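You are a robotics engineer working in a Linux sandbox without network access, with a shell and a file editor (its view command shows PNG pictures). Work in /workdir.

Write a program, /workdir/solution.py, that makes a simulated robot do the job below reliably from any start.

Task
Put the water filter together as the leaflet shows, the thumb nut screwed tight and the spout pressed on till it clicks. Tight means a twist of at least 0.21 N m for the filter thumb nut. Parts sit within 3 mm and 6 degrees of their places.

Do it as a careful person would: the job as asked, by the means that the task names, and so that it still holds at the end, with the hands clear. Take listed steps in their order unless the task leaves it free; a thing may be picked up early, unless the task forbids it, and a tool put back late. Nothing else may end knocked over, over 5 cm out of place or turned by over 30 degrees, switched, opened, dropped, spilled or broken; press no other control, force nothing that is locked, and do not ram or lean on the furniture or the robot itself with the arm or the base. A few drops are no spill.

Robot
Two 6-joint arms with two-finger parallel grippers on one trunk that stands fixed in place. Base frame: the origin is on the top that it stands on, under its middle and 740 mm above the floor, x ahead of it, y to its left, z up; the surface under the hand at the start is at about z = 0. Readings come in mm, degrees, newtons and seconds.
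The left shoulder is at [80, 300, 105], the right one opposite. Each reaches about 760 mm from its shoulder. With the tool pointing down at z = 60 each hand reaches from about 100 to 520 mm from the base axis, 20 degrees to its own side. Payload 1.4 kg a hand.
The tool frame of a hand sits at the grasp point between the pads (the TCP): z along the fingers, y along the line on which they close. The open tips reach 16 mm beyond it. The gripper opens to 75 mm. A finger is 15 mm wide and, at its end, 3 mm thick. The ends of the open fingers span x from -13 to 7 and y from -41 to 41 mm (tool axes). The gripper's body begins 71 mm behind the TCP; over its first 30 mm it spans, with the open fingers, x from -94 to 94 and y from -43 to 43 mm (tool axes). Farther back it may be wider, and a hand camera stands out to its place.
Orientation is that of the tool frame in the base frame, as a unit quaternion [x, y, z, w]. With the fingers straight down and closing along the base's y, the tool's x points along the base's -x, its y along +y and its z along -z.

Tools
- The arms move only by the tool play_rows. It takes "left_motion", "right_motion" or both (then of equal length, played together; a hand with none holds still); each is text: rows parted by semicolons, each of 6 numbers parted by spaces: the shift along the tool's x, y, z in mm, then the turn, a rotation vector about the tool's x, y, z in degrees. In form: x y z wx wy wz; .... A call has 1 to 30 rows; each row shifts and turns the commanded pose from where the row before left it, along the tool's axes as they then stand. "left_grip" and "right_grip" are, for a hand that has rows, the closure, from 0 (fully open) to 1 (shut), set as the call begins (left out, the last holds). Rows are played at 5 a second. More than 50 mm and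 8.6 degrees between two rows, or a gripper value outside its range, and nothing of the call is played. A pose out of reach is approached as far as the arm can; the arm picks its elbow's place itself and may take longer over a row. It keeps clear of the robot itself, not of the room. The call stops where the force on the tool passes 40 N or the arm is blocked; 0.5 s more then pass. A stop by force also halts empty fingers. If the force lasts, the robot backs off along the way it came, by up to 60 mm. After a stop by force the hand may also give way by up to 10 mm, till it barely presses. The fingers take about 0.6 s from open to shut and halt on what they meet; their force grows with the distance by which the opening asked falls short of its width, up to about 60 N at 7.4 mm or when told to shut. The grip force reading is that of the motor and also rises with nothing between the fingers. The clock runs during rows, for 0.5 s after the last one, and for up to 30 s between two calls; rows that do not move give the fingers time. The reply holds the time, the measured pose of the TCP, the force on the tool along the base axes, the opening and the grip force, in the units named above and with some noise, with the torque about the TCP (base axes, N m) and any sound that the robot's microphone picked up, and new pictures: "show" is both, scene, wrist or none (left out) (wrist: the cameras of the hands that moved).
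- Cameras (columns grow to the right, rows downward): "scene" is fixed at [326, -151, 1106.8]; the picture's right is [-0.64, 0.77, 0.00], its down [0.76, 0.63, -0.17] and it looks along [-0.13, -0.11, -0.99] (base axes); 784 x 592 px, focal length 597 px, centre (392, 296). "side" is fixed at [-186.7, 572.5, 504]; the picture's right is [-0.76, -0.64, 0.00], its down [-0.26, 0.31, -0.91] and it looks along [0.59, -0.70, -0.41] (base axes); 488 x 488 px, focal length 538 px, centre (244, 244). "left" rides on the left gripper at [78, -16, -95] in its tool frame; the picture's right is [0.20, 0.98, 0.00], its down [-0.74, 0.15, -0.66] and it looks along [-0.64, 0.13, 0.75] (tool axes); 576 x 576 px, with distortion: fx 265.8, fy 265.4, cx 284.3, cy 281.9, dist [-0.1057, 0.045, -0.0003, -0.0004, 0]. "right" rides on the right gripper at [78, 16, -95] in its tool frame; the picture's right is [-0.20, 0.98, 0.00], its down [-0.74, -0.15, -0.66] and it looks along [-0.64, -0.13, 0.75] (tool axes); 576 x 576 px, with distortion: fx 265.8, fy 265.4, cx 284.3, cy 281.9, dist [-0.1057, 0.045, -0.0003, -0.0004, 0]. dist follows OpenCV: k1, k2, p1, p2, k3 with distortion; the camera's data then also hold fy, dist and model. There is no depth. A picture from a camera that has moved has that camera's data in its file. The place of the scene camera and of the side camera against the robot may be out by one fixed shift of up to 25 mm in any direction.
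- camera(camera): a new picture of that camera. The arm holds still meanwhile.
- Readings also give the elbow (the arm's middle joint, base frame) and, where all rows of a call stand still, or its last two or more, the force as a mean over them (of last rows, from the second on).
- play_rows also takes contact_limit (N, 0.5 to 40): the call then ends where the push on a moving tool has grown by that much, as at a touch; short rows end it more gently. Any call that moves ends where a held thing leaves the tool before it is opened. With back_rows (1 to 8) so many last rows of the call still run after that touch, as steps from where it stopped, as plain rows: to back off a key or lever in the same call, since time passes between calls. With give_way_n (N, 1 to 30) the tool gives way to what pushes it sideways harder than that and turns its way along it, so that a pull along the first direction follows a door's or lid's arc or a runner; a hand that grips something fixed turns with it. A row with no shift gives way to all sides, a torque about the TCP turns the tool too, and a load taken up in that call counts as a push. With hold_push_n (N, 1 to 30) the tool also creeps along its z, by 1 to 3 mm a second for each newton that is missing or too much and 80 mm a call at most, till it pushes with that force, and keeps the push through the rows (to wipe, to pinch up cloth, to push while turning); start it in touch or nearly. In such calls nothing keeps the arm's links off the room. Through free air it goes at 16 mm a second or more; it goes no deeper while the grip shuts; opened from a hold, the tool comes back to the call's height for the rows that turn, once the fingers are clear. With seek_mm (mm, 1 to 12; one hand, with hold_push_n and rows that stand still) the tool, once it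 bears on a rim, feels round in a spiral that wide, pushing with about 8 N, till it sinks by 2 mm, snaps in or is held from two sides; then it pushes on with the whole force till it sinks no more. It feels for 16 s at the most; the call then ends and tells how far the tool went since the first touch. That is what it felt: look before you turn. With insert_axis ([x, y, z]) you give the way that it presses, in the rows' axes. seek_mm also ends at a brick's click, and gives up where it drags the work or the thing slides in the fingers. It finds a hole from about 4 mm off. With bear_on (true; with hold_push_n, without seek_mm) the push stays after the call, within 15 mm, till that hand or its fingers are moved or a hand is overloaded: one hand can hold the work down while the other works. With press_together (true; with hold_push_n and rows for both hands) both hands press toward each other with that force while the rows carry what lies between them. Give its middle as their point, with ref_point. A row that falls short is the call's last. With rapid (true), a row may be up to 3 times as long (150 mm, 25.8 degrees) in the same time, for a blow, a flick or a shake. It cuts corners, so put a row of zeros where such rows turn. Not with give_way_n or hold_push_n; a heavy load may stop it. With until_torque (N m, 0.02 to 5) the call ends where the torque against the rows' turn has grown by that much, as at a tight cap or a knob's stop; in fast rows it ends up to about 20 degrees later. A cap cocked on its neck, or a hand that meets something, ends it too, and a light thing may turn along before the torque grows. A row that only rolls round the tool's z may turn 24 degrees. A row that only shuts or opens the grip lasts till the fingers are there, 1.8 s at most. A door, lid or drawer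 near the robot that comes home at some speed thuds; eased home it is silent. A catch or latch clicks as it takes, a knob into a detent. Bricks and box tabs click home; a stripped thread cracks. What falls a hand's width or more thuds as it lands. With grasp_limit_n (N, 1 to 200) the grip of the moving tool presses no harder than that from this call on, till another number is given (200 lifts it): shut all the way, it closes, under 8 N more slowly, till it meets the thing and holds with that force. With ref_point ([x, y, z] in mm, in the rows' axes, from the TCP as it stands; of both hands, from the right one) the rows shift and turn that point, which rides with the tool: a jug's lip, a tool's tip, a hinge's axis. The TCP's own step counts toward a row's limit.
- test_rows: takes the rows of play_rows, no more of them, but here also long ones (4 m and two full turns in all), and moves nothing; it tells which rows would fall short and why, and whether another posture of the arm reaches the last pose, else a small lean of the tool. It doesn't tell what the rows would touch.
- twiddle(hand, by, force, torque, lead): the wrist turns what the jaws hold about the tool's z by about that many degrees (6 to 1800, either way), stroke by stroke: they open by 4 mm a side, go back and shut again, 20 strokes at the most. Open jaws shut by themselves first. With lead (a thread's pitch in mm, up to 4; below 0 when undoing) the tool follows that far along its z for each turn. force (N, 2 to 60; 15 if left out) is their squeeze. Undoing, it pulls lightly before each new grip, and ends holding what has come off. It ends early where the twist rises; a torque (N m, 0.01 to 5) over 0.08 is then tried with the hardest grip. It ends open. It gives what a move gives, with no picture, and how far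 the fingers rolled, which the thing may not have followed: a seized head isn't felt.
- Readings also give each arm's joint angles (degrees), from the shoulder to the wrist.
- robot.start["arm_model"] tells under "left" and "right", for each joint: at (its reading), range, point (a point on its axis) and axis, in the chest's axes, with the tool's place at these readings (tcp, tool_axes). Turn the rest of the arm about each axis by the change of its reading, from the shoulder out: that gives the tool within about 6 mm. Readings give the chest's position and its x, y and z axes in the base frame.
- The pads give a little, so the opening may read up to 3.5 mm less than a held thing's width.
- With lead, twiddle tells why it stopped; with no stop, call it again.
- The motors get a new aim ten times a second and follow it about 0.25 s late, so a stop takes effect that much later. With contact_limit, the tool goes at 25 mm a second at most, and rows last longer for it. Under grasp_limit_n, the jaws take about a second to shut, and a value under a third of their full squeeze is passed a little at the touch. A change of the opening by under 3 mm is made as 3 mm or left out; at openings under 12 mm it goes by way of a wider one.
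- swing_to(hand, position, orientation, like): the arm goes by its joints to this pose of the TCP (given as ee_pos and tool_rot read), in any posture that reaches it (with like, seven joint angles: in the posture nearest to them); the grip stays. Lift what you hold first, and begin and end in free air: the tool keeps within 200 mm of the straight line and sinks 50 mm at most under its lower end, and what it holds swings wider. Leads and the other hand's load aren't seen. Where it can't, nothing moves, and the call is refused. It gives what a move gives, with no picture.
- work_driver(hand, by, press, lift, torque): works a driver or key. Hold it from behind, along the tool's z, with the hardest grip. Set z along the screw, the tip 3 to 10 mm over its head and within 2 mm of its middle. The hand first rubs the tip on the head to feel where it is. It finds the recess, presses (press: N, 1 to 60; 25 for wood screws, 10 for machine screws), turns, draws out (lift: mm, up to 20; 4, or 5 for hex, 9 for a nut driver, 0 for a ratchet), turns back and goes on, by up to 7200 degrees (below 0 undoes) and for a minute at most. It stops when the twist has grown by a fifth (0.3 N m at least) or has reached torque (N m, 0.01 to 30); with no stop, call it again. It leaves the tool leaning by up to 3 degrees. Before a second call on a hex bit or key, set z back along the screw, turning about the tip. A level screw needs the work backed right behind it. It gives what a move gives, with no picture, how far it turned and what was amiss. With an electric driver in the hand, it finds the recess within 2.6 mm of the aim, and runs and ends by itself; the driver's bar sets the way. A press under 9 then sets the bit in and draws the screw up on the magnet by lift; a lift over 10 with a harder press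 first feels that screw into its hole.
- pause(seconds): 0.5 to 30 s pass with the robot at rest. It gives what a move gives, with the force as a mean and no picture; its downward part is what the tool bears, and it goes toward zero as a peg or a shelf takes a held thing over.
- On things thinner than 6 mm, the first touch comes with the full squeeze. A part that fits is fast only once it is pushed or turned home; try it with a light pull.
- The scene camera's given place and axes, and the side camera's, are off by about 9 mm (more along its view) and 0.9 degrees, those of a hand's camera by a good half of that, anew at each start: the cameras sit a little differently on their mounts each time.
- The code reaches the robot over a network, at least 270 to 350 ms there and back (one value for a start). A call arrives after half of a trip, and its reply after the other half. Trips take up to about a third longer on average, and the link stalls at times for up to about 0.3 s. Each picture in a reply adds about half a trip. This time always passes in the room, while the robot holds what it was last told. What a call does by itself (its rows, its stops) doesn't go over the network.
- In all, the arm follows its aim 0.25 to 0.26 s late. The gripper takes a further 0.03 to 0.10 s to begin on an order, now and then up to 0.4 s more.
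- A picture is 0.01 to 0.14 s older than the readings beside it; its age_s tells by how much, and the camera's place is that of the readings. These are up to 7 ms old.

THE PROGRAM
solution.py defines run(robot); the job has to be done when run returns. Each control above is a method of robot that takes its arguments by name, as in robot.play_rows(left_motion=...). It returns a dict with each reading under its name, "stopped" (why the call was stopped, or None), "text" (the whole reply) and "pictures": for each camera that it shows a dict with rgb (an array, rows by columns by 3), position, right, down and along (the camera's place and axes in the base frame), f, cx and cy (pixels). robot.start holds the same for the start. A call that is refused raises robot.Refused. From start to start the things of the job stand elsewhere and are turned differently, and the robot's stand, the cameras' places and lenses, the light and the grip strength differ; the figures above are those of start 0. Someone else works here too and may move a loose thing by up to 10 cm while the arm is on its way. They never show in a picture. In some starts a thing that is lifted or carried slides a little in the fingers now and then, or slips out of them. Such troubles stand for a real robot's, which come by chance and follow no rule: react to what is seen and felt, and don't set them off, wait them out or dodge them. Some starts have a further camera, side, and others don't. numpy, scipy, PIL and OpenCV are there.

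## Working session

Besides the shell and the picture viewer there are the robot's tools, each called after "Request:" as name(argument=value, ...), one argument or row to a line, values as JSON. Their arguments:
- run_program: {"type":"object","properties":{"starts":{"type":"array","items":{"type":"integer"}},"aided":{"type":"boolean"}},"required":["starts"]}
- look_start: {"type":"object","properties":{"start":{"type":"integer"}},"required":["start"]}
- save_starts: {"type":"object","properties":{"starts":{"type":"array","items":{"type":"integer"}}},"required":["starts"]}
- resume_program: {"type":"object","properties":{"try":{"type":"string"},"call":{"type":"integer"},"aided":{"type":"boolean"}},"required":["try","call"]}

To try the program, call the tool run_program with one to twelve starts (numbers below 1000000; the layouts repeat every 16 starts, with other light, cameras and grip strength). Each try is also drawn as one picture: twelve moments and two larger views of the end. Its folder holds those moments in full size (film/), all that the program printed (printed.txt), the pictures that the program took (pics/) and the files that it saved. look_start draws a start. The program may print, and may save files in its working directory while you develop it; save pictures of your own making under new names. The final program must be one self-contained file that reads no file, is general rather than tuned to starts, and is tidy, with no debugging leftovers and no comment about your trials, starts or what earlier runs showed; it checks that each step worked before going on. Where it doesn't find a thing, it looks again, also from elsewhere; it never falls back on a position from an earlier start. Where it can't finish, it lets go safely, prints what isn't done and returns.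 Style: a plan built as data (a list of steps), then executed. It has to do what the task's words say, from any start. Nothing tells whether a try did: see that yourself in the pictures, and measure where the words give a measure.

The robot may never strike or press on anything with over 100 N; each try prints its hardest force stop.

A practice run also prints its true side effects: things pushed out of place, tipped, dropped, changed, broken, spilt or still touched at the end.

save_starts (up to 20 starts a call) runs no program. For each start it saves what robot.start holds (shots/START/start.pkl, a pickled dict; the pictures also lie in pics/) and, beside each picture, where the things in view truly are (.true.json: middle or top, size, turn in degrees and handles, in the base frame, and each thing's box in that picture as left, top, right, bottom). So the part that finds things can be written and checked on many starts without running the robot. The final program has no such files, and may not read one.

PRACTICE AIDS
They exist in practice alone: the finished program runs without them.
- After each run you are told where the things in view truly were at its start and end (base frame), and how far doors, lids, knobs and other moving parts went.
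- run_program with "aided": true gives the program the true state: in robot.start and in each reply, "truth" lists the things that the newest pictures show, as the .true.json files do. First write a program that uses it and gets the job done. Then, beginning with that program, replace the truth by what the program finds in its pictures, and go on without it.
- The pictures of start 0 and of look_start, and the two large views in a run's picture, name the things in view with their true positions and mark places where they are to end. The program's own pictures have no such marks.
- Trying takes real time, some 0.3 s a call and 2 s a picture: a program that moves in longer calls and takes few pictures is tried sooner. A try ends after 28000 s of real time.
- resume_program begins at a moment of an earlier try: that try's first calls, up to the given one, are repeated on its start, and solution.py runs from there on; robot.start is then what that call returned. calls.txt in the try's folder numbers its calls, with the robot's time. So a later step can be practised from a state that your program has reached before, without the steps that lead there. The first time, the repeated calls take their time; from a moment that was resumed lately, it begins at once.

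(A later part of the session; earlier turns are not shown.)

```bash
cd /workdir && sed -n 1,420p src/h_job.py
```

```text
# ---------------------------------------------------------------- holds

class Grip:
    """How a kind of part is held: `holds` are poses of the tool in the part's axes, best first."""

    def __init__(self, width, spare, force, holds):
        self.width, self.open, self.force, self.holds = width, min(width + spare, OPEN), force, holds


def pinch(axes, point, depth=11.0):
    """The tool's pose with a point between the pads, `depth` beyond the TCP."""
    return Pose(axes, np.asarray(point, float) - axes @ [(depth - 15.0) / 2.0, 0.0, depth])


def round_grip(width, force, z, leans, depth=11.0):
    return Grip(width, 16.0, force, [pinch(attitude(0.0, lean), [0.0, 0.0, z], depth) for lean in leans])


def ring_holds(leans, depth=13.0):
    return [pinch(turn(EY, -lean) @ attitude(yaw, 0.0), [-26.0, 0.0, 2.0], depth) for lean in leans for yaw in (90.0, -90.0)]


def spout_holds(leans, yaws=(0.0, 180.0), z=94.0):
    return [pinch(attitude(yaw, lean), [0.0, 0.0, z]) for lean in leans for yaw in yaws]


def grip_for(thing):
    return (FALLEN_GRIPS if thing.fallen else GRIPS)[thing.kind]


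GRIPS = {
    "ring": Grip(4.0, 9.0, 15.0, ring_holds((25.0, 33.0, 42.0))),
    "disc": round_grip(44.0, 36.0, 4.2, (16.0, 24.0, 32.0, 40.0), 13.5),
    "sleeve": round_grip(55.5, 15.0, 85.0, (26.0, 34.0, 42.0, 50.0)),
    "lid": round_grip(59.0, 40.0, 11.0, (14.0, 22.0, 30.0, 38.0)),
    "nut": round_grip(31.0, 40.0, 12.0, (12.0, 20.0, 28.0, 36.0)),
    "spout": Grip(7.4, 20.0, 45.0, spout_holds((18.0, 26.0, 34.0, 42.0))),
    **{name + " cartridge": round_grip(44.0, 30.0, 20.0, (16.0, 24.0, 32.0, 40.0)) for name in ("carbon", "resin", "mineral")},
}
SIDE_LEANS = (56.0, -48.0, 68.0, -62.0, 85.0, -80.0, 105.0, -105.0)
FALLEN_GRIPS = {
    **{kind: round_grip(grip.width, grip.force, 0.6 * SHAPES[kind].height, SIDE_LEANS) if SHAPES[kind].postures else grip
       for kind, grip in GRIPS.items()},
    "ring": Grip(4.0, 9.0, 15.0, ring_holds((25.0, 33.0)) + ring_holds((18.0, 6.0), 14.5)),
    "spout": Grip(7.4, 16.0, 45.0, spout_holds(SIDE_LEANS, (90.0, -90.0), 54.0)),
}
WIDE = ("ring", "sleeve")
ROD_TOP, ROD_SHOULDER = 164.0, 134.0
NIPPLE_TOP, SPOUT_SEAT = 39.0, 26.0
NUT_START, NUT_SEAT = 159.3, 152.0
SLACKS = {"sleeve": 4.0, "lid": 4.0, "nut": 3.4, "spout": 4.0}
TWIST = 0.31
PROBES = ((0.0, 0.0), (0.0, 0.0), (1.6, 0.0), (1.6, 180.0), (1.6, 90.0), (1.6, -90.0), (3.2, 0.0), (3.2, 180.0))


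# ---------------------------------------------------------------- the job

class Job:
    """The steps of the work. Each checks its result and raises Trouble where that is wanting."""

    def __init__(self, cell):
        self.cell = cell
        self.base = next(thing for thing in cell.unseen + cell.things if thing.kind == "base")
        self.arm, self.source, self.taken, self.setbacks = cell.arms[0], None, None, 0
        self.fitted, self.idle_twists, self.shunned = [], [], []

    def part(self, kind):
        """The next part of a kind, searched for if need be."""
        loose = [thing for thing in self.cell.all(kind) if thing not in self.fitted]
        loose.sort(key=lambda thing: thing.standing() * (1e4 * (thing.parent is None) + 1e4 * thing.doubted
                                                         + np.linalg.norm(thing.pose.origin - self.base.pose.origin)))
        thing = (loose + [thing for thing in self.cell.unseen if thing.kind == kind])[0]
        self.cell.hunt(thing)
        self.cell.hunt(self.base)
        return thing

    # -- choosing

    def spins(self, arm, hold, poses):
        """(cost, poses) for a round part turned about its axis; at best the hand leans outward, or comes from above."""
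        toward = poses[0].axes[:, 2] if poses[0].toppled() else poses[0].origin - arm.stand
        yaw = bearing(toward) - bearing(hold.axes[:, 2])
        return [(abs(aside) / 30.0, [pose * Pose(righted(pose.axes).T @ turn(EZ, yaw + aside)) for pose in poses])
                for aside in sorted(np.arange(-120.0, 121.0, 10.0), key=abs)]

    def sources(self, thing, pose, arm, hold):
        return [(0.0, [pose])] if thing.shape.turned else self.spins(arm, hold, [pose])

    def targets(self, thing, arm, hold):
        if thing.kind == "spout":
            return [(abs(off) / 60.0, [self.base.pose * Pose(turn(EZ, off), [NIPPLE, 0.0, z]) for z in (NIPPLE_TOP + 20.0, SPOUT_SEAT)])
                    for off in sorted(np.arange(-170.0, 181.0, 10.0), key=abs)]
        return self.spins(arm, hold, [self.base.pose * Pose(None, z * EZ) for z in (ROD_TOP + 20.0, ROD_TOP - 8.0)])

    def stance(self, thing, arm, hold, options):
        """The merit of the best of some (cost, poses of a part) for a hold, and its first pose."""
        cell, grip, best = self.cell, grip_for(thing), (-np.inf, None)
        for cost, poses in options:
            if best[0] > 8.0 - cost:
                break
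            merit = min(8.0, *(cell.ease(arm, pose * hold) for pose in poses))
            if merit > -3.0:
                merit = min(merit, 4.0 + 8.0 * min(cell.clearance(arm, pose * hold, gap, [thing])
                                                   for pose in poses for gap in (grip.open, grip.width)))
            if any(np.linalg.norm((poses[0] * hold).minus(pose)) < 20.0 for pose in self.shunned):
                merit = min(merit, 1.0)
            best = max(best, (merit - cost * (merit > 0.0) * min(merit, 8.0) / 8.0, poses[0]), key=lambda pair: pair[0])
        return best

    def choose(self, thing, start, end=None):
        """The best (merit, arm, tool's pose in the part's axes) to take a part from a pose to another, or to its pin."""
        choices = []
        for arm, (rank, hold) in product(self.cell.arms, enumerate(grip_for(thing).holds)):
            merit, pose = self.stance(thing, arm, hold, self.sources(thing, start, arm, hold))
            if merit > -3.0:
                options = self.sources(thing, end, arm, hold) if end else self.targets(thing, arm, hold)
                merit = min(merit, self.stance(thing, arm, hold, options)[0])
            choices.append((merit * (1.0 - (merit > 0.0) * min(rank, 8) / 16.0), arm, start.inverse() * pose * hold))
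        note("choose", thing.kind, np.array([c[0] for c in choices]))
        return max(choices, key=lambda choice: choice[0])

    def spots(self, thing):
        """Free poses on and between the trays in which a part could be set down as it lies, nearest first."""
        cell, middle = self.cell, thing.middle()
        sides = sorted(tray.pose.origin[1] for tray in cell.all("tray"))
        places = cell.places(thing, np.mgrid[220.0:341.0:40.0, sides[0]:sides[1] + 1.0:40.0, :1.0].reshape(3, -1).T)
        balls = thing_balls(thing)
        foot = Pose(None, at_height(middle, np.min(balls[:, 2] - balls[:, 3]) - 1.0))
        for place, yaw in product(sorted(places, key=lambda place: np.linalg.norm(place - middle)),
                                  (0.0, 60.0, -60.0, 120.0, -120.0, 180.0) if thing.pose.toppled() else (0.0,)):
            move = Pose(turn(EZ, yaw), place) * foot.inverse()
            if all(np.min(room_to(other, move(balls[:, :3])) - balls[:, 3]) > 25.0 * (other.kind not in ("tray", "ribs"))
                   for other in cell.things if other is not thing):
                yield move * thing.pose

    # -- picking

    def balk(self, pose, why):
        """Give up a grasp; the next attempt prefers another pose of the tool."""
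        self.shunned.append(pose)
        raise Mishap(why)

    def approach(self, thing, arm, grasp):
        """Bring the open fingers round a part by sight."""
        cell, self.arm = self.cell, arm
        top = np.max(thing.pose(thing.shape.pieces[:, :3])[:, 2])
        clear = top - (thing.pose * grasp)([0.0, 0.0, 16.0])[2]
        for lift, move in ((clear + 45.0, cell.travel), (clear + 8.0, Arm.glide)):
            goal = thing.pose * grasp
            move(arm, cell.raised(arm, goal, goal.origin[2] + lift), grip=grip_for(thing).open)
            cell.look(arm)
            if not thing.found and not thing.parent and not thing.doubted:
                cell.look(arm)
            shifted, turned = np.linalg.norm((thing.pose * grasp).minus(goal).reshape(2, 3), axis=1)
            if thing.doubted or self.base.doubted and thing.parent or shifted > 12.0 or turned > 15.0:
                self.balk(goal, "the %s does not show where it was" % thing.kind)
        goal = thing.pose * grasp
        arm.settle(goal, TIPS, 1.7, 0.8 if thing.pose.toppled() else 6.0)
        note("at", arm.pose.minus(goal))
        if np.linalg.norm(arm.pose(TIPS) - goal(TIPS)) > 8.0:
            self.balk(goal, "something keeps the fingers from the %s" % thing.kind)

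    def seize(self, thing, grasp):
        """Shut the fingers; they centre the part and square it up between them."""
        arm, grip = self.arm, grip_for(thing)
        arm.grip(0.0, rows=8, grasp_limit_n=grip.force)
        note("gap", arm.gap)
        if not max(grip.width - 5.0, 0.8) < arm.gap < grip.width + 3.5:
            if not thing.parent:
                self.lose(thing)
            self.balk(arm.pose, "the fingers did not get the %s" % thing.kind)
        self.source, self.taken, self.setbacks = thing.pose, arm.pose, 0
        pinched = thing.pose(grasp(TIPS))
        centred = pinched - arm.pose.inverse()(pinched)[1] * arm.pose.axes[:, 1]
        yaw = arm.pose.minus(thing.pose * grasp)[5] * (thing.shape.turned or thing.pose.toppled())
        thing.put(Pose(turn(EZ, yaw), centred) * Pose(None, -pinched) * thing.pose, np.zeros(6), arm)
        thing.loosen([0.7, 0.4, 0.6, 1.0, 1.0, 1.0] if thing.kind in FAINT else [1.0, 0.6, 0.8, 2.0, 3.0, 2.0], TIPS)
        arm.held = thing

    def take(self, thing, arm, grasp):
        self.approach(thing, arm, grasp)
        self.seize(thing, grasp)
        arm.heard = arm.other.heard = ""
        if not self.threaded(thing):
            self.cell.rise(arm, arm.pose.origin[2] + 45.0)
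        self.watch()
        note("in hand", thing.local.minus(grasp.inverse()), np.degrees(thing.pose.axes[:2, 2]))

    def pick(self, thing):
        """Take a part so that it can be fitted; where no hand can do that, first lay it elsewhere."""
        for last in (False, False, True):
            if (thing.kind == "spout" or thing.fallen) and not thing.parent:
                for swing in (55.0, -55.0):
                    self.cell.inspect(thing.middle(), swing)
                self.cell.hunt(thing)
            merit, arm, grasp = self.choose(thing, thing.pose)
            if last or merit > (0.0 if thing.fallen else -3.0) or thing.parent or not self.relay(thing):
                break
            self.cell.hunt(thing)
        if merit < -3.0:
            raise Trouble("no hand can get at the %s" % thing.kind)
        self.take(thing, arm, grasp)

    def relay(self, thing):
        """Move a part to where a hand can take it to its pin; tell whether there was such a place."""
        for spot in self.spots(thing):
            merit, arm, grasp = self.choose(thing, thing.pose, spot)
            if merit > 0.0 and self.choose(thing, spot)[0] > 2.5:
                self.take(thing, arm, grasp)
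                hold = thing.local.inverse()
                self.set_down(self.stance(thing, arm, hold, self.sources(thing, spot, arm, hold))[1] * hold)
                return True
        return False

    def holding(self):
        return self.arm.held and self.arm.gap > max(grip_for(self.arm.held).width - 9.0, 0.8)

    def askew(self):
        """Whether the held part has swung far round between the pads."""
        thing = self.arm.held
        swung = self.source.inverse() * self.taken * thing.local
        return swung.axes[2, 2] < np.cos(np.radians(45.0 if thing.kind == "spout" else 15.0))

    def watch(self):
        """Look, allowing for the held part to have moved in the fingers; tell whether it shows."""
        arm, thing = self.arm, self.arm.held
        thing.loosen(np.array([0.5, 0.2, 0.5, 0.4, 1.5, 0.4]) * (0.4 if thing.kind in FAINT else 1.0), TIPS)
        view = self.cell.look(arm)
        if not self.holding():
            raise Mishap("the %s has slipped out" % thing.kind)
        if not thing.found or thing.match < 0.7:
            self.seek_in_hand(view)
        if self.askew():
            raise Mishap("the %s has turned in the fingers" % thing.kind)
        return thing.found

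    def seek_in_hand(self, view):
        """Search for the held part where it may have slid or swung to between the pads."""
        arm, thing, belief = self.arm, self.arm.held, self.cell.belief
        slides = np.mgrid[-12:13:1.5, :1, -12:13:1.5].reshape(3, -1).T
        offers = []
        for angle in np.arange(-15.0, 16.0, 5.0) if thing.found else np.arange(-75.0, 76.0, 5.0):
            swung = Pose(turn(EY, angle), TIPS) * Pose(None, -TIPS) * thing.local
            axes, origins = arm.pose.axes @ swung.axes, arm.pose(swung.origin + slides)
            costs = 0.004 * np.linalg.norm(slides, axis=1) + 0.001 * abs(angle)
            scores = likeness([view], thing.shape, axes, origins, 0.4, 72) - costs
            offers.append((scores.max(), Pose(axes, origins[np.argmax(scores)])))
        before, cover, found, match = thing.local, belief.cover.copy(), thing.found, thing.match
        thing.put(max(offers, key=lambda offer: offer[0])[1], [1.5, 0.6, 1.5, 1.2, 3.0, 1.2], arm)
        absorb(belief, view, [thing], self.cell.things)
        note("slid?", thing.found, "%.2f -> %.2f" % (match, thing.match), thing.local.minus(before))
        needed = max(0.72, match + 0.25) if thing.kind in FAINT else max(0.62, match + 0.1)
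        if thing.match < needed + 0.002 * np.linalg.norm(thing.local.minus(before)[3:]):
            thing.local, belief.cover, thing.found = before, cover, found

    # -- placing

    def axis(self, thing):
        """Where on the base a part goes, and the height of the pin that it goes onto."""
        return (NIPPLE, NIPPLE_TOP) if thing.kind == "spout" else (0.0, ROD_TOP)

    def offset(self, thing):
        """A part's place, measured from the foot of its pin in the base's axes."""
        return self.base.pose.inverse()(thing.pose.origin) - self.axis(thing)[0] * EX

    def astride(self, thing):
        return np.linalg.norm(self.offset(thing)[:2])

    def threaded(self, thing):
        return (self.offset(thing)[2] < self.axis(thing)[1] - 2.0 and thing.pose.axes[2, 2] > np.cos(np.radians(14.0))
                and self.astride(thing) < (20.0 if thing.kind in WIDE else 6.0))

    def over(self, z, aside=0.0, axes=None):
        """The tool's pose with the held part upright on its pin's axis, its foot at a height."""
        thing = self.arm.held
        place = self.base.pose([self.axis(thing)[0], 0.0, z]) + aside
        return Pose(righted(thing.pose.axes) if axes is None else axes, place) * thing.local.inverse()

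    def lower(self, z, aside=0.0, **options):
        """Take the held part along its pin's axis; tell how far above that height it has stayed."""
        arm = self.arm
        arm.glide(arm.trimmed(self.over(z, aside), arm.held.local.origin), 8.0, **options)
        note_offset(self, arm, z)
        return self.offset(arm.held)[2] - z

    def carry(self):
        """Bring the held part over its pin, following the base if it has moved; if the hand hides it, look from aside."""
        cell, arm, thing, checked = self.cell, self.arm, self.arm.held, False
        for _ in range(4):
            cell.hunt(self.base)
            hold = thing.local.inverse()
            merit, pose = self.stance(thing, arm, hold, self.targets(thing, arm, hold))
            if merit < -3.0:
                self.put_back()
                raise Mishap("the %s cannot be fitted as it is held" % thing.kind)
            cell.travel(arm, pose * hold)
            self.watch()
            if (self.base.found or checked and not self.base.doubted) and self.astride(thing) < 12.0:
                return
            if not self.base.found and not self.base.doubted:
                checked = cell.inspect(self.base.pose([20.0, 0.0, 40.0]), 0.0, arm) and self.base.found
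        raise Mishap("the base does not show under the %s" % thing.kind)

    def enter(self, z, slack):
        """Centre the held part over its pin, lower it to a height, and see that it has gone on."""
        arm, thing, top = self.arm, self.arm.held, self.axis(self.arm.held)[1]
        self.lower(top + 8.0)
        seen = self.watch()
        if self.base.doubted or self.astride(thing) > 8.0:
            raise Mishap("the %s is no longer over its place" % thing.kind)
        if self.astride(thing) > 0.7 or self.offset(thing)[2] > top + 9.0:
            arm.settle(self.over(top + 5.0), thing.local.origin, [0.9, 0.9, 4.0])
            note_offset(self, arm, "settled")
        down = self.slide(z, slack)
        if seen > self.watch() and thing.kind not in FAINT:
            self.put_back()
            raise Mishap("the %s no longer shows in the fingers" % thing.kind)
        if down and self.threaded(thing):
            return
        if thing.kind == "nut" and thing.fallen:
            self.put_back()
            thing.pointing = -thing.pointing
            raise Mishap("the nut does not go on with this end first")
        self.lift_off()
        raise Mishap("the %s has missed its pin" % thing.kind)

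    def slide(self, z, slack):
        """Lower the held part to within `slack` of a height, centring it where it catches; tell whether it got there."""
        thing = self.arm.held
        sight = bearing(thing.pose.origin - self.arm.camera.pose.origin)
        for k, (far, way) in enumerate(PROBES):
            if k:
                self.lower(self.offset(thing)[2] + 6.0)
                self.watch()
            if z > self.offset(thing)[2] or self.lower(z, far * heading(sight + way), free=slack + 1.0) < slack:
                return True
        return False

    def lowest(self, seat):
        """The least height to which the hand can take the held part without meeting anything."""
        cell, arm, thing = self.cell, self.arm, self.arm.held
        for z in np.arange(seat, ROD_TOP - 9.0, 1.5):
            pose = self.over(z)
            if cell.ease(arm, pose) > 1.0 and cell.clearance(arm, pose, grip_for(thing).open, [thing]) > 2.0:
                return z
        return max(seat, ROD_TOP - 9.0)

    def let_go(self):
        arm, thing = self.arm, self.arm.held
        arm.grip(grip_for(thing).open)
        arm.held = None
        return thing

    def expect(self, thing, z):
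        """Take a part just let go to rest on its pin at a height; draw the fingers out from under a spout's arch."""
        play = 1.5 if thing.kind in WIDE else 0.5
        pose = Pose(righted(thing.pose.axes), self.base.pose([self.axis(thing)[0], 0.0, z]))
        tilt = 2.0 if thing.kind == "spout" else 0.7
        thing.put(pose, [play, play, 1.0, tilt, tilt, 2.0 * thing.shape.turned], self.base)
        hooked, thing.fallen = thing.fallen and thing.kind == "spout", False
        if hooked:
            self.arm.glide(self.arm.pose * Pose(None, -22.0 * EZ), 8.0)

    def lose(self, thing):
        """Take a part to have fallen somewhere near."""
        thing.pointing = at_height(thing.pose.axes[:, 2], 0.0)
        thing.put(Pose(righted(thing.pose.axes), at_height(thing.middle(), 0.0)), lying(15.0))
        thing.fallen, thing.home, thing.stray = True, thing.pose.origin, 250.0
        thing.doubt()
        self.fitted = [other for other in self.fitted if other is not thing]

    def put_back(self):
        """Set the held part down where it was taken from."""
        cell, arm, thing = self.cell, self.arm, self.arm.held
        self.lift_off()
        goal, middle = self.source * thing.local.inverse(), thing.shape.height / 2.0 * EZ
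        if cell.ease(arm, goal) < 0.0 or self.askew() and thing.shape.height < 50.0:
            goal = Pose(self.taken.axes, self.source(middle) - self.taken.axes @ thing.local(middle))
        self.set_down(goal)

    def set_down(self, goal):
        cell, arm = self.cell, self.arm
        cell.travel(arm, cell.raised(arm, goal, goal.origin[2] + 45.0))
        arm.glide(goal, 8.0, free=0.0)
        self.lose(self.let_go())
        cell.rise(arm)

    def lift_off(self):
        """Raise the held part clear of its pin, if it is near that."""
        thing = self.arm.held
        if self.astride(thing) < 40.0:
            bottom = thing.pose(thing.shape.pieces[:, :3])[:, 2].min()
            self.cell.rise(self.arm, self.arm.pose.origin[2] + self.axis(thing)[1] + 20.0 - bottom)

    def seated(self, thing, seat):
        """Look whether a part lies at its height on its pin, and not caught above it."""
        cell, arm, (x, top) = self.cell, self.arm, self.axis(thing)
        self.expect(thing, seat)
        cell.rise(arm, 210.0)
        views = [cell.look(arm)]
        for swing in (50.0, -50.0):
            if not thing.found:
                cell.hunt(self.base)
                views += filter(None, [cell.inspect(thing.middle(), swing, arm)])
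        note("seat", thing.found, "%.2f" % thing.match, self.offset(thing))
        if not thing.found:
            play = 3.0 if thing.kind in WIDE else 0.7
            places = self.base.pose(np.mgrid[-2:3, -2:3, seat:top + 2.0].reshape(3, -1).T * [play, play, 1.0] + x * EX)
            scores = likeness(views, thing.shape, thing.pose.axes, places, 0.0, 90)
            note("scan", scores.max(), self.base.pose.inverse()(places[np.argmax(scores)]))
            if scores.max() < 0.3:
                self.lose(thing)
                raise Mishap("the %s is not on its pin" % thing.kind)
            thing.put(Pose(thing.pose.axes, places[np.argmax(scores)]), [1.0, 1.0, 1.0, 2.0, 2.0, 2.0 * thing.shape.turned], self.base)
        return abs(self.offset(thing)[2] - seat) < 3.0 and self.astride(thing) < 3.5

    # -- the steps

    def survey(self):
        cell = self.cell
```

```bash
cd /workdir && sed -n 420,650p src/h_job.py; cat src/i_plan.py
```

```text
        cell = self.cell
        for arm in cell.arms:
            cell.rise(arm)
            cell.park(arm)
        cell.overview()
        for thing in [thing for thing in cell.things + cell.unseen if thing.kind in ON_TABLE]:
            cell.hunt(thing)
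        for tray in cell.all("tray"):
            matches = [tray.match for swing in (0.0, 60.0, -60.0) if cell.inspect(tray.pose.origin, swing)]
            if not tray.confirmed or max(matches, default=0.0) < 0.72:
                tray.doubt()
                raise Mishap("a tray does not show from close by")
        for thing in list(cell.unseen):
            cell.hunt(thing)
        cell.inspect(self.base.pose([20.0, 0.0, 40.0]))

    def thread(self, kind, seat):
        """Put a part onto its pin and see it down to its seat."""
        thing = self.arm.held or self.part(kind)
        if thing.parent is not self.base or not self.seated(thing, seat):
            if not self.arm.held:
                self.pick(thing)
            slack = SLACKS.get(kind, 6.0)
            if not self.threaded(thing):
                self.carry()
                self.enter(max(self.axis(thing)[1] - 9.0, seat - 2.0), slack)
            end = seat + 3.0 if kind in ("nut", "spout") else self.lowest(seat + 1.0)
            for z in (ROD_SHOULDER - 10.0, end) if end < ROD_SHOULDER - 14.0 else (end,):
                self.slide(z, slack)
            if not self.seated(self.let_go(), seat):
                raise Mishap("the %s does not sit in its place" % kind)
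        self.fitted.append(thing)

    def on_nut(self, arm, lean, angle):
        nut = self.cell.all("nut")[0]
        return pinch(attitude(bearing(self.base.pose.origin - arm.stand) + angle, lean), self.base.pose([0.0, 0.0, nut.local.origin[2] + 12.0]))

    def sweep(self):
        """The arm, its lean, and the angles between which it can turn the nut."""
        self.cell.hunt(self.base)
        choices = []
        for arm, lean in product(self.cell.arms, (12.0, 17.0, 23.0, 30.0, 38.0, 46.0)):
            ends = [next((a for a in sense * np.arange(0.0, 100.0, 4.0) if self.cell.ease(arm, self.on_nut(arm, lean, a + 4.0 * sense)) < 3.0),
                         sense * 100.0) for sense in (1.0, -1.0)]
            choices.append((ends[0] - ends[1] - 2.0 * lean, arm, lean, *ends))
        _, arm, lean, high, low = max(choices, key=lambda choice: choice[0])
        if high - low < 40.0:
            raise Trouble("no hand can turn the nut")
        return arm, lean, high, low

    def wind_back(self, arm, lean, angle):
        """Take the open fingers round the nut to an angle, and centre them on it by sight."""
        nut, grip = self.cell.all("nut")[0], GRIPS["nut"]
        if arm is self.arm and np.linalg.norm(arm.pose(TIPS) - nut.pose([0.0, 0.0, 12.0])) < 9.0:
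            now = wrap(bearing(-arm.pose.axes[:, 0]) - bearing(self.base.pose.origin - arm.stand))
            angles = np.r_[np.linspace(now, angle, int(abs(angle - now) / 17.0) + 2)[1:-1], angle - 5.0, angle - 1.5, angle]
            arm.follow([arm.aim(self.on_nut(arm, lean, a)) for a in angles], rapid=True, free=0.0)
        else:
            self.approach(nut, arm, nut.pose.inverse() * self.on_nut(arm, lean, angle))
        nut.loosen([0.1, 0.1, 0.5, 0.1, 0.1, 0.0])
        self.base.loosen(lying(0.8, 2.0))
        self.cell.look(arm)
        miss = np.linalg.norm(arm.pose(TIPS) - self.on_nut(arm, lean, angle)(TIPS))
        note("nut", nut.found, nut.local.origin, "miss %.1f" % miss, "base", self.base.pose.origin[:2], "%.1f" % bearing(self.base.pose.axes[:, 0]))
        if self.base.doubted or miss > (grip.open - grip.width) / 2.0:
            raise Mishap("the nut is not between the fingers")
        if miss > 1.2:
            arm.glide(arm.trimmed(self.on_nut(arm, lean, angle), TIPS))

    def wind(self, arm, lean, angles, push, **options):
        """Turn the gripped nut through some angles, bearing down on it; gives the twist that is read."""
        whole = arm.follow([arm.bearing_down(arm.aim(self.on_nut(arm, lean, a)), push) for a in angles], rest=2, free=0.0, **options)
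        note("wind", "%.0f" % angles[-1], "T %.2f" % arm.torque[2], "F", arm.force, "gap", arm.gap, "off", self.base.pose.inverse()(arm.pose(TIPS)))
        if arm.gap < GRIPS["nut"].width - 6.0:
            raise Mishap("the nut has left the fingers")
        return arm.torque[2] if whole else np.inf

    def idle(self):
        """The twist that is read while the nut runs free: the wrist's own friction."""
        return np.median(self.idle_twists or [0.1])

    def run_down(self):
        """Turn the nut with a light grip, stroke by stroke, till it is about to bear on the lid."""
        nut = self.cell.all("nut")[0]
        if nut.parent is not self.base:
            self.thread("nut", NUT_START)
        elif not nut.found and not self.seated(nut, nut.local.origin[2]):
            raise Mishap("the nut is not where it was on the rod")
        arm, lean, high, low = self.sweep()
        note("sweep", arm.name, lean, high, low)
        angles = np.linspace(high, low, int((high - low) / 15.0) + 2)[1:]
        for _ in range(int(4000.0 / (high - low))):
            self.wind_back(arm, lean, high)
            left = nut.local.origin[2] - NUT_SEAT
            if left < 1.2:
                return
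            twist = self.wind(arm, lean, angles, 1.5, wait=3, grip=0.0, grasp_limit_n=12.0, rapid=True, until_torque=0.25)
            arm.grip(GRIPS["nut"].open, rows=2)
            if left < 2.5 and twist > self.idle() + 0.1:
                return
            self.idle_twists.append(min(twist, 0.2))
        raise Trouble("the nut does not go down")

    def tighten(self):
        """Turn the nut on in small steps till the twist is well over what is asked; bearing down keeps the base still."""
        (arm, lean, high, low), push = self.sweep(), 12.0
        for _ in range(int(1000.0 / (high - low)) + 1):
            self.wind_back(arm, lean, high)
            arm.grip(0.0, grasp_limit_n=45.0)
            angle, twist, stiff = high, 0.0, 0.0
            while angle > low + 6.0 and twist < TWIST and stiff < 60.0:
                step = min(24.0 if twist < 0.15 and angle < high else 12.0, angle - low)
                angle -= step
                twist = self.wind(arm, lean, angle + step * np.array([0.6, 0.2, 0.0]), push) - self.idle()
                stiff = stiff + step if twist >= 0.15 else 0.0
            self.wind(arm, lean, [angle + 1.0], 0.0)
            arm.grip(GRIPS["nut"].open)
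            if twist >= TWIST or stiff >= 60.0 and twist >= TWIST - 0.04:
                print("The thumb nut is tight: %.2f N m." % twist)
                self.cell.rise(arm)
                return
            push = min(push + 5.0 * (stiff >= 60.0), 22.0)
        raise Trouble("the nut does not get tight")

    def aim_spout(self):
        """Turn the spout on its nipple till a look shows it pointing about outward; end holding it there."""
        cell, spout = self.cell, self.cell.all("spout")[0]
        holds, turns = spout_holds((12.0, 6.0, 18.0, 26.0)), ((1.0, 0.0), (0.6, 4.0), (0.3, 5.0))
        for _ in range(7):
            cell.hunt(self.base)
            yaw, choices = bearing(spout.local.axes[:, 0]), []
            for arm, (rank, hold), (share, cost) in product(cell.arms, enumerate(holds), turns):
                poses = [self.base.pose * Pose(turn(EZ, yaw * (1.0 - k)), spout.local.origin) for k in (0.0, share / 2.0, share)]
                merit = self.stance(spout, arm, hold, [(0.0, poses)])[0]
                if merit > -3.0:
                    choices.append((min(merit, 5.0) - 0.3 * rank * (merit > 0.0) - cost, arm, hold, share))
            if not choices:
                break
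            merit, arm, hold, share = max(choices, key=lambda choice: choice[0])
            note("spout yaw %.1f" % yaw, arm.name, share, merit, bearing(hold.axes[:, 2]), np.degrees(np.arccos(-hold.axes[2, 2])))
            self.approach(spout, arm, hold)
            self.seize(spout, hold)
            self.watch()
            for _ in range(2):
                self.turn_spout(yaw * (1.0 - share))
            if share == 1.0 and abs(yaw) < 12.0:
                return
            if not self.seated(self.let_go(), SPOUT_SEAT + 1.0):
                raise Mishap("the spout has come off its nipple")
        raise Trouble("the spout cannot be turned outward")

    def turn_spout(self, yaw):
        arm, spout = self.arm, self.arm.held
        pose = self.base.pose.inverse() * spout.pose
        now = bearing(pose.axes[:, 0])
        if abs(now - yaw) > 1.2:
            yaws = np.r_[np.linspace(now, yaw, int(abs(now - yaw) / 5.0) + 2)[1:], yaw]
            arm.follow([arm.aim(self.over(pose.origin[2], axes=self.base.pose.axes @ turn(EZ, a))) for a in yaws], free=0.0)
            self.base.loosen(lying(0.5, 0.7))
            self.watch()
        note("turned", self.offset(spout), "%.1f" % bearing((self.base.pose.inverse() * spout.pose).axes[:, 0]), np.degrees(spout.pose.axes[:2, 2]), arm.force)

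    def clicked(self):
        return any("snap" in arm.heard for arm in self.cell.arms)

    def press_spout(self):
        """Press the spout down harder and harder till it clicks, and see that it points outward."""
        spout = self.cell.all("spout")[0]
        if self.arm.held:
            self.expect(self.let_go(), SPOUT_SEAT + 1.0)
        if spout.parent is not self.base:
            self.thread("spout", SPOUT_SEAT + 1.0)
        if not self.clicked():
            self.aim_spout()
            arm = self.arm
            rest = arm.q + arm.bias
            for force in np.arange(8.0, 45.0, 5.0):
                if not self.clicked() and arm.force[2] < 33.0:
                    arm.send(arm.spaced([arm.bearing_down(rest, force)]) + [arm.bearing_down(rest, force)] * 3)
                    note("press", force, arm.force, arm.torque, self.offset(spout), arm.heard)
            arm.send(arm.spaced([rest]) + [rest])
            self.let_go()
        if not self.seated(spout, SPOUT_SEAT) or not self.clicked():
            raise Mishap("the spout has not clicked home")
        note("spout", spout.found, self.offset(spout), bearing(spout.local.axes[:, 0]))
        if abs(bearing(spout.local.axes[:, 0])) > 6.0:
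            raise Trouble("the spout does not point outward")

    def withdraw(self):
        for arm in self.cell.arms:
            self.cell.park(arm)

    # -- when things go wrong

    def regroup(self):
        """Get the hand into free air after a mishap; a part that is held badly or has failed often is set down."""
        arm, thing = self.arm, self.arm.held
        self.setbacks += 1
        if thing and not self.holding():
            arm.held = None
            if self.astride(thing) < 20.0:
                self.expect(thing, self.offset(thing)[2])
            else:
                self.lose(thing)
        if not arm.held:
            arm.grip(min(arm.gap + 16.0, OPEN))
            self.cell.rise(arm)
            arm.grip(OPEN, rows=2)
        elif self.askew() or self.setbacks > 2 and not self.threaded(thing):
            self.put_back()
        elif not self.threaded(thing):
            self.lift_off()
            self.cell.rise(arm)

    def leave_off(self):
        """Let go safely and take the hands out of the way."""
        if self.holding() and not self.threaded(self.arm.held):
            self.put_back()
        self.arm.grip(min(self.arm.gap + 16.0, OPEN))
        self.arm.held = None
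        self.cell.rise(self.arm)
        self.withdraw()


# ---------------------------------------------------------------- the plan

PLAN = [
    ("find the parts", Job.survey, ()),
    ("fit the seal ring", Job.thread, ("ring", 22.0)),
    ("fit the first strainer disc", Job.thread, ("disc", 22.0)),
    ("fit the carbon cartridge", Job.thread, ("carbon cartridge", 29.0)),
    ("fit the second strainer disc", Job.thread, ("disc", 59.0)),
    ("fit the resin cartridge", Job.thread, ("resin cartridge", 66.0)),
    ("fit the third strainer disc", Job.thread, ("disc", 96.0)),
    ("fit the mineral cartridge", Job.thread, ("mineral cartridge", 103.0)),
    ("fit the sleeve", Job.thread, ("sleeve", 26.0)),
    ("fit the lid", Job.thread, ("lid", 136.0)),
    ("set the thumb nut on the rod", Job.thread, ("nut", NUT_START)),
    ("run the thumb nut down", Job.run_down, ()),
    ("screw the thumb nut tight", Job.tighten, ()),
    ("set the spout on its nipple", Job.thread, ("spout", SPOUT_SEAT + 1.0)),
    ("press the spout on", Job.press_spout, ()),
    ("take the hands clear", Job.withdraw, ()),
]
ATTEMPTS = 10


def carry_out(job, label, action, arguments):
    """Do one step, starting it anew after a mishap."""
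    for attempt in range(ATTEMPTS):
        try:
            if attempt:
                job.regroup()
            return action(job, *arguments)
        except Mishap as mishap:
            print("%s: %s" % (label, mishap))
    raise Trouble("it went wrong %d times" % ATTEMPTS)


def run(robot):
    job = Job(Cell(robot))
    for done, step in enumerate(PLAN):
        try:
            carry_out(job, *step)
        except (Trouble, robot.Refused) as trouble:
            print("Stopped: %s. Not done: %s." % (trouble, "; ".join(label for label, _, _ in PLAN[done:])))
            with suppress(Trouble, robot.Refused):
                job.leave_off()
            return
    print("The water filter is assembled.")
```

```bash
cd /workdir && cat src/c_view.py src/e_sight.py
```

```text
# ---------------------------------------------------------------- pictures

TONES = np.array([[0.3, 0.5, 0.2], [0.8, -0.8, 0.0], [0.35, 0.35, -0.7]], np.float32)


def told_pose(picture):
    u, _, v = np.linalg.svd(np.array([picture["right"], picture["down"], picture["along"]], float).T)
    return Pose(u @ v, picture["position"])


def sample(image, pixels):
    """Values of an image at an array of (column, row) pairs with two leading axes."""
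    return cv2.remap(image, pixels.astype(np.float32), None, cv2.INTER_LINEAR, borderMode=cv2.BORDER_REPLICATE)


def ramp(value, low, high):
    return np.clip((value - low) / (high - low), 0.0, 1.0)


class View:
    """A picture with its lens, prepared for measuring edges and colours."""

    def __init__(self, picture, camera):
        self.rgb, self.camera, self.eye = np.asarray(picture["rgb"]), camera, camera.pose
        self.focal = np.array([picture["f"], picture.get("fy", picture["f"])], float)
        self.centre = np.array([picture["cx"], picture["cy"]], float) - 0.5
        self.radial = np.array(picture.get("dist", [0.0, 0.0])[:2], float)
        self.smooth = cv2.GaussianBlur(self.rgb.astype(np.float32), (0, 0), 0.7)
        self.tones = cv2.transform(np.sqrt(self.smooth + 8.0) * 16.0, TONES)
        self.open = np.pad(np.ones(np.array(self.rgb.shape[:2]) - 8, np.float32), 4)
        self.maps, self.in_front = {}, None

    def project(self, points):
        """Pixels of points given in the camera's axes."""
        flat = points[..., :2] / np.maximum(points[..., 2:], 1.0)
        r2 = np.minimum(flat[..., :1] ** 2 + flat[..., 1:] ** 2, 4.0)
        return flat * (1 + self.radial[0] * r2 + self.radial[1] * r2 ** 2) * self.focal + self.centre

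    def shows(self, points):
        """Which points of the room lie in the picture; for a hand's camera only the near ones count."""
        seen = self.eye.inverse()(points)
        pixels = self.project(seen)
        return ((seen[:, 2] > 40.0) & (np.linalg.norm(seen, axis=1) < (610.0 if self.camera.parent else np.inf))
                & np.all((pixels > 0.0) & (pixels < self.open.shape[::-1]), 1))

    def trace(self, points, halves):
        """Pixels, half lengths (as vectors) and normals of edge pieces given in the camera's axes."""
        pixels = self.project(points)
        along = (self.project(points + 0.1 * halves) - pixels) * 10.0
        return pixels, along, along[..., ::-1] * [1.0, -1.0] / (np.linalg.norm(along, axis=-1, keepdims=True) + 1e-9)

    def block(self, points):
        """Leave out of all measuring what lies behind the hull of these points (camera's axes)."""
        hull = cv2.convexHull(np.clip(self.project(points), -3000, 3000).astype(np.int32))
        cv2.fillConvexPoly(self.open, hull, 0.0)
        cv2.polylines(self.open, [hull], True, 0.0, 6)

    def nearest_edges(self, pixels, along, normals, spread, gains):
        """For each piece, the offset of the likeliest edge along its normal and a weight for it."""
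        reach = np.ceil(2.5 * spread + 2.0)
        offsets = np.arange(-reach, reach + 0.01, 0.5)
        line = pixels[:, None] + offsets[:, None] * normals[:, None]
        profile = sum(sample(self.smooth, line + k * along[:, None]) for k in np.linspace(-0.8, 0.8, 5)) / 5.0 + 8.0
        profile = (5.3 * profile ** 1.5 / profile.mean(1, keepdims=True)) @ TONES.T * gains
        strength = np.linalg.norm(profile[:, 2:] - profile[:, :-2], axis=-1)
        before, here, after = strength[:, :-2], strength[:, 1:-1], strength[:, 2:]
        peak = (here > before) & (here >= after)
        place = offsets[2:-2] + 0.25 * (before - after) / np.minimum(before - 2 * here + after, -1e-6) * peak
        clear = np.maximum(here ** 2 - 2.0 * sample(self.slopes(gains)[1], pixels[:, None]), 0.0)
        odds = peak * clear / (clear + 16.0) * (1 + here / 30.0) * np.exp(-0.5 * (place / spread) ** 2)
        pick = np.arange(len(pixels)), np.argmax(odds, 1)
        return place[pick], odds[pick] / (odds.sum(1) + 0.15)

    def slopes(self, gains):
        """Maps of the edges' doubled direction, and of the grain: the energy of slopes that follow no edge."""
        if gains not in self.maps:
            smooth = cv2.GaussianBlur(self.tones, (0, 0), 0.5) * np.float32(gains)
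            dx, dy = (cv2.Sobel(smooth, cv2.CV_32F, *d, scale=0.125) for d in ((1, 0), (0, 1)))
            tensor = np.dstack([np.sum(dx * dx - dy * dy, -1), np.sum(2 * dx * dy, -1), np.sum(dx * dx + dy * dy, -1)])
            a, b, energy = cv2.split(cv2.GaussianBlur(tensor, (0, 0), 3.0))
            grain = cv2.erode(energy - np.hypot(a, b), np.ones((9, 9), np.uint8))
            self.maps[gains] = tensor[..., :2] * (self.open / (tensor[..., 2] + 12.0))[..., None], grain
        return self.maps[gains]

    def edge_support(self, pixels, normals, blur, gains):
        """Up to 1 for each piece: how clearly an edge with that normal runs through it."""
        if (gains, blur) not in self.maps:
            self.maps[gains, blur] = cv2.GaussianBlur(self.slopes(gains)[0], (0, 0), blur) * np.hypot(1.0, blur / 2.0)
        field = sample(self.maps[gains, blur], pixels)
        nx, ny = normals[..., 0], normals[..., 1]
        return np.clip(field[..., 0] * (nx * nx - ny * ny) + field[..., 1] * 2 * nx * ny, -0.1, 1.0)

    def colours(self):
        """For each colour name, a map of how well the pixels answer to it."""
        if "colours" not in self.maps:
            pixels = self.smooth[::6, ::6].reshape(-1, 3)
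            light = pixels.mean(1)
            plain = (np.ptp(pixels, axis=1) < 0.25 * light) & (light > np.median(light))
            grey = np.median(pixels[plain], axis=0) if plain.any() else np.full(3, 170.0)
            hue, rich, value = cv2.split(cv2.cvtColor((self.smooth + 5.0) / grey.astype(np.float32), cv2.COLOR_RGB2HSV))
            dull = ramp(rich, 0.6, 0.4)
            self.maps["colours"] = {
                "red": ramp(np.abs(wrap(hue)), 22, 12) * ramp(rich, 0.25, 0.45),
                "orange": ramp(np.abs(hue - 30), 20, 13) * ramp(rich, 0.3, 0.5),
                "blue": ramp(np.abs(hue - 218), 30, 18) * ramp(rich, 0.3, 0.5),
                "white": ramp(value, 0.8, 1.1) * ramp(rich, 0.3, 0.2),
                "black": ramp(value, 0.55, 0.3) * dull,
                "slate": ramp(value, 0.9, 0.7) * ramp(value, 0.1, 0.2) * dull * ramp(np.abs(hue - 205), 70, 45)}
        return self.maps["colours"]


# ---------------------------------------------------------------- fitting shapes to pictures

def lying(shift, yaw=0.0, tilt=0.03):
    """The uncertainty of a thing that rests on a level surface."""
    return np.array([shift, shift, 0.1, tilt, tilt, yaw])


class Thing(Frame):
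    def __init__(self, belief, kind, pose, spread, parent=None, shape=None):
        super().__init__(belief, pose, spread, parent)
        self.kind, self.shape = kind, shape or SHAPES[kind]
        self.match = self.shown = 0.0
        self.found = self.confirmed = self.doubted = self.fallen = False
        self.clues, self.hints = [], []
        self.home, self.stray, self.pointing = pose.origin, 0.0, np.zeros(3)

    def doubt(self):
        """Note that it is not where it was, though probably within `stray` of its `home`."""
        if not self.doubted:
            self.clues, self.hints = [], []
        self.doubted = True

    def standing(self):
        """Whether it rests on the table or on other things, and is not in a hand."""
        return self.parent is None or isinstance(self.parent, Thing)

    def middle(self):
        return self.pose(self.shape.height / 2.0 * EZ)


class Outline:
    """The edge pieces of one thing that show in a view, and how they move with the belief."""

    def __init__(self, view, thing, others):
        eye, pose = view.camera.pose, thing.pose
        points, facing = thing.shape.facing(pose.inverse()(eye.origin))
        points = pose(points)
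        seen = eye.inverse()(points)
        unblocked = sample(view.open, view.project(seen)[None])[0] > 0.99
        free = facing & (seen[:, 2] > 15.0) & (unblocked | (thing is view.in_front))
        for other in others:
            if free.any() and other.shape.tubes:
                back = other.pose.inverse()
                slack = -0.7 if other is thing or thing.parent is other or thing.parent is other.parent is not None else 2.0
                free[free] = ~other.shape.hides(back(eye.origin), back(points[free]), slack)
        self.thing, self.count, self.share = thing, free.sum(), free.sum() / max(facing.sum(), 1)
        if self.count:
            halves = thing.shape.pieces[free, 3:6] @ pose.axes.T @ eye.axes
            self.pixels, self.along, self.normals = view.trace(seen[free], halves)
            if thing.kind == "base" and np.linalg.norm(self.along, axis=1).sum() > 125.0:
                self.share = max(self.share, 0.3)
            slopes = np.stack([view.project(seen[free] + 0.01 * axis) - self.pixels for axis in eye.axes], -1) * 100.0
            lever = (points[free] - pose.origin)[:, None]
            relative = thing.jacobian() - levered(view.camera.jacobian(), pose.origin - eye.origin)
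            self.motion = np.concatenate([slopes, np.radians(np.cross(lever, slopes))], -1) @ relative


def outlines(view, things, others):
    found = [Outline(view, thing, others) for thing in things]
    return [outline for outline in found if outline.count >= 10]


def coat_factor(view, shape, pixels_of):
    """Between 0.25 and 1: how well the picture has the shape's colours at `pixels_of` its spots."""
    factor = 1.0
    for colour, spots in shape.coats:
        coat = sample(view.colours()[colour], pixels_of(spots)).mean(1)
        factor = factor * (0.25 + 0.75 * ramp(coat, 0.05, 0.65)) ** (1.0 / len(shape.coats))
    return factor


def rough_step(cover, view, lines):
    """A draw from the belief that lays some outlines onto the picture's edges, by sampling."""
    random = np.random.default_rng(len(lines))
    values, vectors = np.linalg.eigh(cover)
    root = vectors * np.sqrt(np.maximum(values, 0.0))
    picks = [random.permutation(line.count)[:max(120 // len(lines), 36)] for line in lines]
    motions = [line.motion[pick] @ root for line, pick in zip(lines, picks)]
    across = np.vstack([np.einsum("ka,kan->kn", line.normals[pick], motion) for line, pick, motion in zip(lines, picks, motions)])
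    _, sizes, ways = np.linalg.svd(across / np.sqrt(len(across)), False)
    if np.linalg.norm(sizes) < 0.7:
        return np.zeros(len(root))
    sizes, ways = sizes[sizes > 0.2][:7], ways[sizes > 0.2][:7]
    best, width = np.zeros((1, len(sizes))), np.full(len(sizes), 1.4)
    for blur in [b for b in (6.0, 6.0, 4.0, 3.0, 2.0) if b < 1.5 * np.linalg.norm(sizes)] + [1.4, 1.0, 0.7]:
        centres = best[random.integers(len(best), size=1500)]
        draws = np.vstack([best, centres + random.normal(size=centres.shape) * width])
        score = 0.0
        for line, pick, motion in zip(lines, picks, motions):
            shifts = (draws @ (motion @ ways.T).reshape(-1, len(sizes)).T).reshape(len(draws), -1, 2)
            support = view.edge_support(line.pixels[pick] + shifts, line.normals[pick], blur, line.thing.shape.gains).mean(1)
            if sizes[0] > 6.0:
                seen = view.camera.pose.inverse() * line.thing.pose
                support *= coat_factor(view, line.thing.shape, lambda spots: view.project(seen(spots)) + shifts.mean(1)[:, None])
            score = score + support / len(lines)
        best = draws[np.argsort(0.004 * np.sum(draws ** 2, 1) - score)[:30]]
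        width = np.minimum(0.7, (0.5 if blur < 6.0 else 0.8) * blur / sizes)
    return root @ ways.T @ best[0]


def refine(belief, view, things, others, prior, total, spreads):
    """Gauss-Newton on the edges, the belief being `total` away from its prior; gives both anew."""
    cover = prior
    for spread in spreads:
        rows, offsets, weights = [], [], []
        for line in outlines(view, things, others):
            offset, weight = view.nearest_edges(line.pixels, line.along, line.normals, spread, line.thing.shape.gains)
            line.thing.match = np.mean((np.abs(offset) < 1.2 * spread) * ramp(weight, 0.2, 0.6))
            rows.append(np.einsum("ka,kan->kn", line.normals, line.motion))
            offsets.append(offset)
            weights.append(weight / (line.thing.shape.fuzz ** 2 * (1.0 + line.count / 25.0)))
        if not rows:
            break
        rows, offsets, weights = np.vstack(rows), np.concatenate(offsets), np.concatenate(weights)
        step = np.zeros(len(total))
        for _ in range(3):
            weighted = rows.T * (weights / (1.0 + ((offsets - rows @ step) / (0.7 * spread)) ** 2))
            cover = np.linalg.solve(np.eye(len(total)) + prior @ (weighted @ rows), prior)
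            step = cover @ (weighted @ (offsets + rows @ total)) - total
        belief.shift(step)
        total = total + step
    view.eye = view.camera.pose
    return (cover + cover.T) / 2.0, total


def absorb(belief, view, things, others):
    """Match the things all together and the rest one by one; update the belief with those found."""
    prior, total, found = belief.cover.copy(), np.zeros(len(belief.cover)), []
    for thing in things:
        line = Outline(view, thing, others)
        thing.match, thing.found = 0.0, False
        near = np.linalg.norm(thing.pose(0.7 * thing.shape.height * EZ) - view.eye.origin) < 1.7 * view.focal[0]
        thing.shown = line.share * (near and line.count >= 16 and not (thing.fallen and thing.doubted))
    shown = sorted((thing for thing in things if thing.shown > 0.25), key=lambda thing: (thing.kind in FAINT, thing.kind == "tray", thing.shown < 0.7))
    trusted = [thing for thing in shown if thing.standing() and not thing.doubted and (thing.confirmed or thing.kind != "tray")]
    tries = [(trusted, 0.0)] + [([thing], 0.0) for thing in shown]
    tries += [([thing], 1.0) for thing in shown if thing.shown > 0.5 and not thing.parent]
    for group, nudge in tries:
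        lines = outlines(view, [thing for thing in group if not thing.found], others)
        if not lines:
            continue
        group, extra = [line.thing for line in lines], np.zeros(len(total))
        extra[group[0].slots] = (nudge * lying(4.0, 5.0 * group[0].shape.turned)) ** 2
        loose = belief.cover + np.diag(extra)
        step = rough_step(loose, view, lines)
        belief.shift(step)
        cover, step = refine(belief, view, group, others, loose, step, (1.6, 1.1, 0.8))
        good = [line.thing for line in lines if line.thing.match > line.thing.shape.least + 0.1 * nudge + max(5.0 / line.count - 0.15, 0.0)]
        if 2 * len(good) < len(group):
            belief.shift(-step)
            continue
        if len(good) < len(group):
            cover, step = refine(belief, view, good, others, loose, step, (1.0, 0.8))
        belief.cover, prior, total, found = cover, prior + np.diag(extra), total + step, found + good
        for thing in good:
            thing.found = True
    belief.cover, _ = refine(belief, view, found, others, prior, total, (1.0, 0.8))


def unexplained(view, things):
    """The same view with the things that are known left out."""
    rest = copy(view)
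    rest.open, rest.maps = view.open.copy(), {"colours": view.colours()}
    for thing in things:
        points = (view.eye.inverse() * thing.pose)(thing.shape.pieces[:, :3])
        if thing.kind == "tray":
            for point, pixel in zip(points, view.project(points)):
                if point[2] > 40.0:
                    radius = int(1.0 + 8.0 * view.focal[0] / np.linalg.norm(point))
                    cv2.circle(rest.open, pixel.astype(int), radius, 0.0, -1)
        elif thing.kind not in ("ribs", "spout") and points[:, 2].min() > 20.0:
            rest.block(points[(thing.shape.pieces[:, 2] < 40.0) | (thing.kind != "base")])
    return rest


def likeness(views, shape, axes, origins, blur, most):
    """How well some views show the shape at each of some places that lie close together.

    The lower, middle and upper third of the outline all have to show; `blur` is in mm.
    """
    support, room, count = np.zeros((3, len(origins), 3))
    for view in views:
        eye = view.eye
        back = eye.inverse()
        points, facing = shape.facing(axes.T @ (eye.origin - origins.mean(0)))
        pick = np.flatnonzero(facing)
        pick = pick[np.argsort(shape.pieces[pick, 2], kind="stable")][np.linspace(0, len(pick) - 1, most).astype(int)]
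        pixels, _, normals = view.trace(back(origins[:, None] + points[pick] @ axes.T), shape.pieces[pick, 3:6] @ axes.T @ eye.axes)
        scale = view.focal[0] / np.linalg.norm(eye.origin - origins.mean(0))
        width = 2.0 ** np.round(np.log2(np.clip(blur * scale, 0.5, 8.0)))
        free = sample(view.open, pixels)
        coat = coat_factor(view, shape, lambda spots: view.project(back(origins[:, None] + spots @ axes.T)))
        edges = view.edge_support(pixels, normals, width, shape.gains) * free
        support += (edges.T * coat).T.reshape(len(origins), 3, -1).mean(2)
        room += free.reshape(len(origins), 3, -1).mean(2)
        count += 1.0
    return np.prod(np.maximum(support / np.maximum(room, 0.7 * count ** 0.7), 0.02), 1) ** (1.0 / 3.0)


def sightings(views, shape, posture, low, high, rest):
    """The best places (score, pose) for a shape in a posture between two corners, best first.

    `rest` turns points of the table into the places at which the thing could stand there.
    """
    def scores(origins, yaw, blur, most):
        pose = Pose(turn(EZ, yaw)) * posture
        return likeness(views, shape, pose.axes, origins + pose.origin, blur * step, most)

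    span = shape.turns if posture is UPRIGHT else (360.0, 12.0 if shape.height > 50.0 else 30.0)
    turns = np.arange(0.0, *span) if span else np.zeros(1)
    step = float(np.clip(shape.radius / 6.0, 3.0 if posture is UPRIGHT else 5.0, 12.0))
    tile = np.mgrid[:16, :16, :1].reshape(3, -1).T * step
    seeds = []
    for corner in np.mgrid[low[0]:high[0]:16 * step, low[1]:high[1]:16 * step].reshape(2, -1).T:
        origins = tile + at_height(corner, 0.0)
        origins = rest(origins[np.all(origins[:, :2] < high[:2], 1)])
        origins = origins[views[-1].shows(origins)]
        for yaw in turns if len(origins) else ():
            score = scores(origins, yaw, 0.4, 48)
            seeds += [(score[k], origins[k], yaw) for k in np.argsort(-score)[:3]]
    seeds.sort(key=lambda seed: -seed[0])
    tried, found = [], []
    for _, origin, yaw in seeds:
        if len(found) < 8 and all(np.linalg.norm(origin - o) > 2.5 * step or abs(wrap(yaw - y)) > 65.0 for o, y in tried):
            tried.append((origin, yaw))
            for share, blur, wide in ((0.5, 0.2, 2), (0.2, 0.08, 10), (0.08, 0.0, 2)):
                origins = origin + (np.mgrid[-2:3, -2:3, :1].reshape(3, -1).T * share * step)
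                yaws = yaw + (np.arange(-wide, wide + 1) * share * span[1] if span else turns)
                table = np.array([scores(origins, y, blur, 150) for y in yaws])
                i, k = np.unravel_index(np.argmax(table), table.shape)
                origin, yaw = origins[k], yaws[i]
            found.append((table.max(), Pose(turn(EZ, yaw), origin) * posture))
    return sorted(found, key=lambda pair: -pair[0])
```

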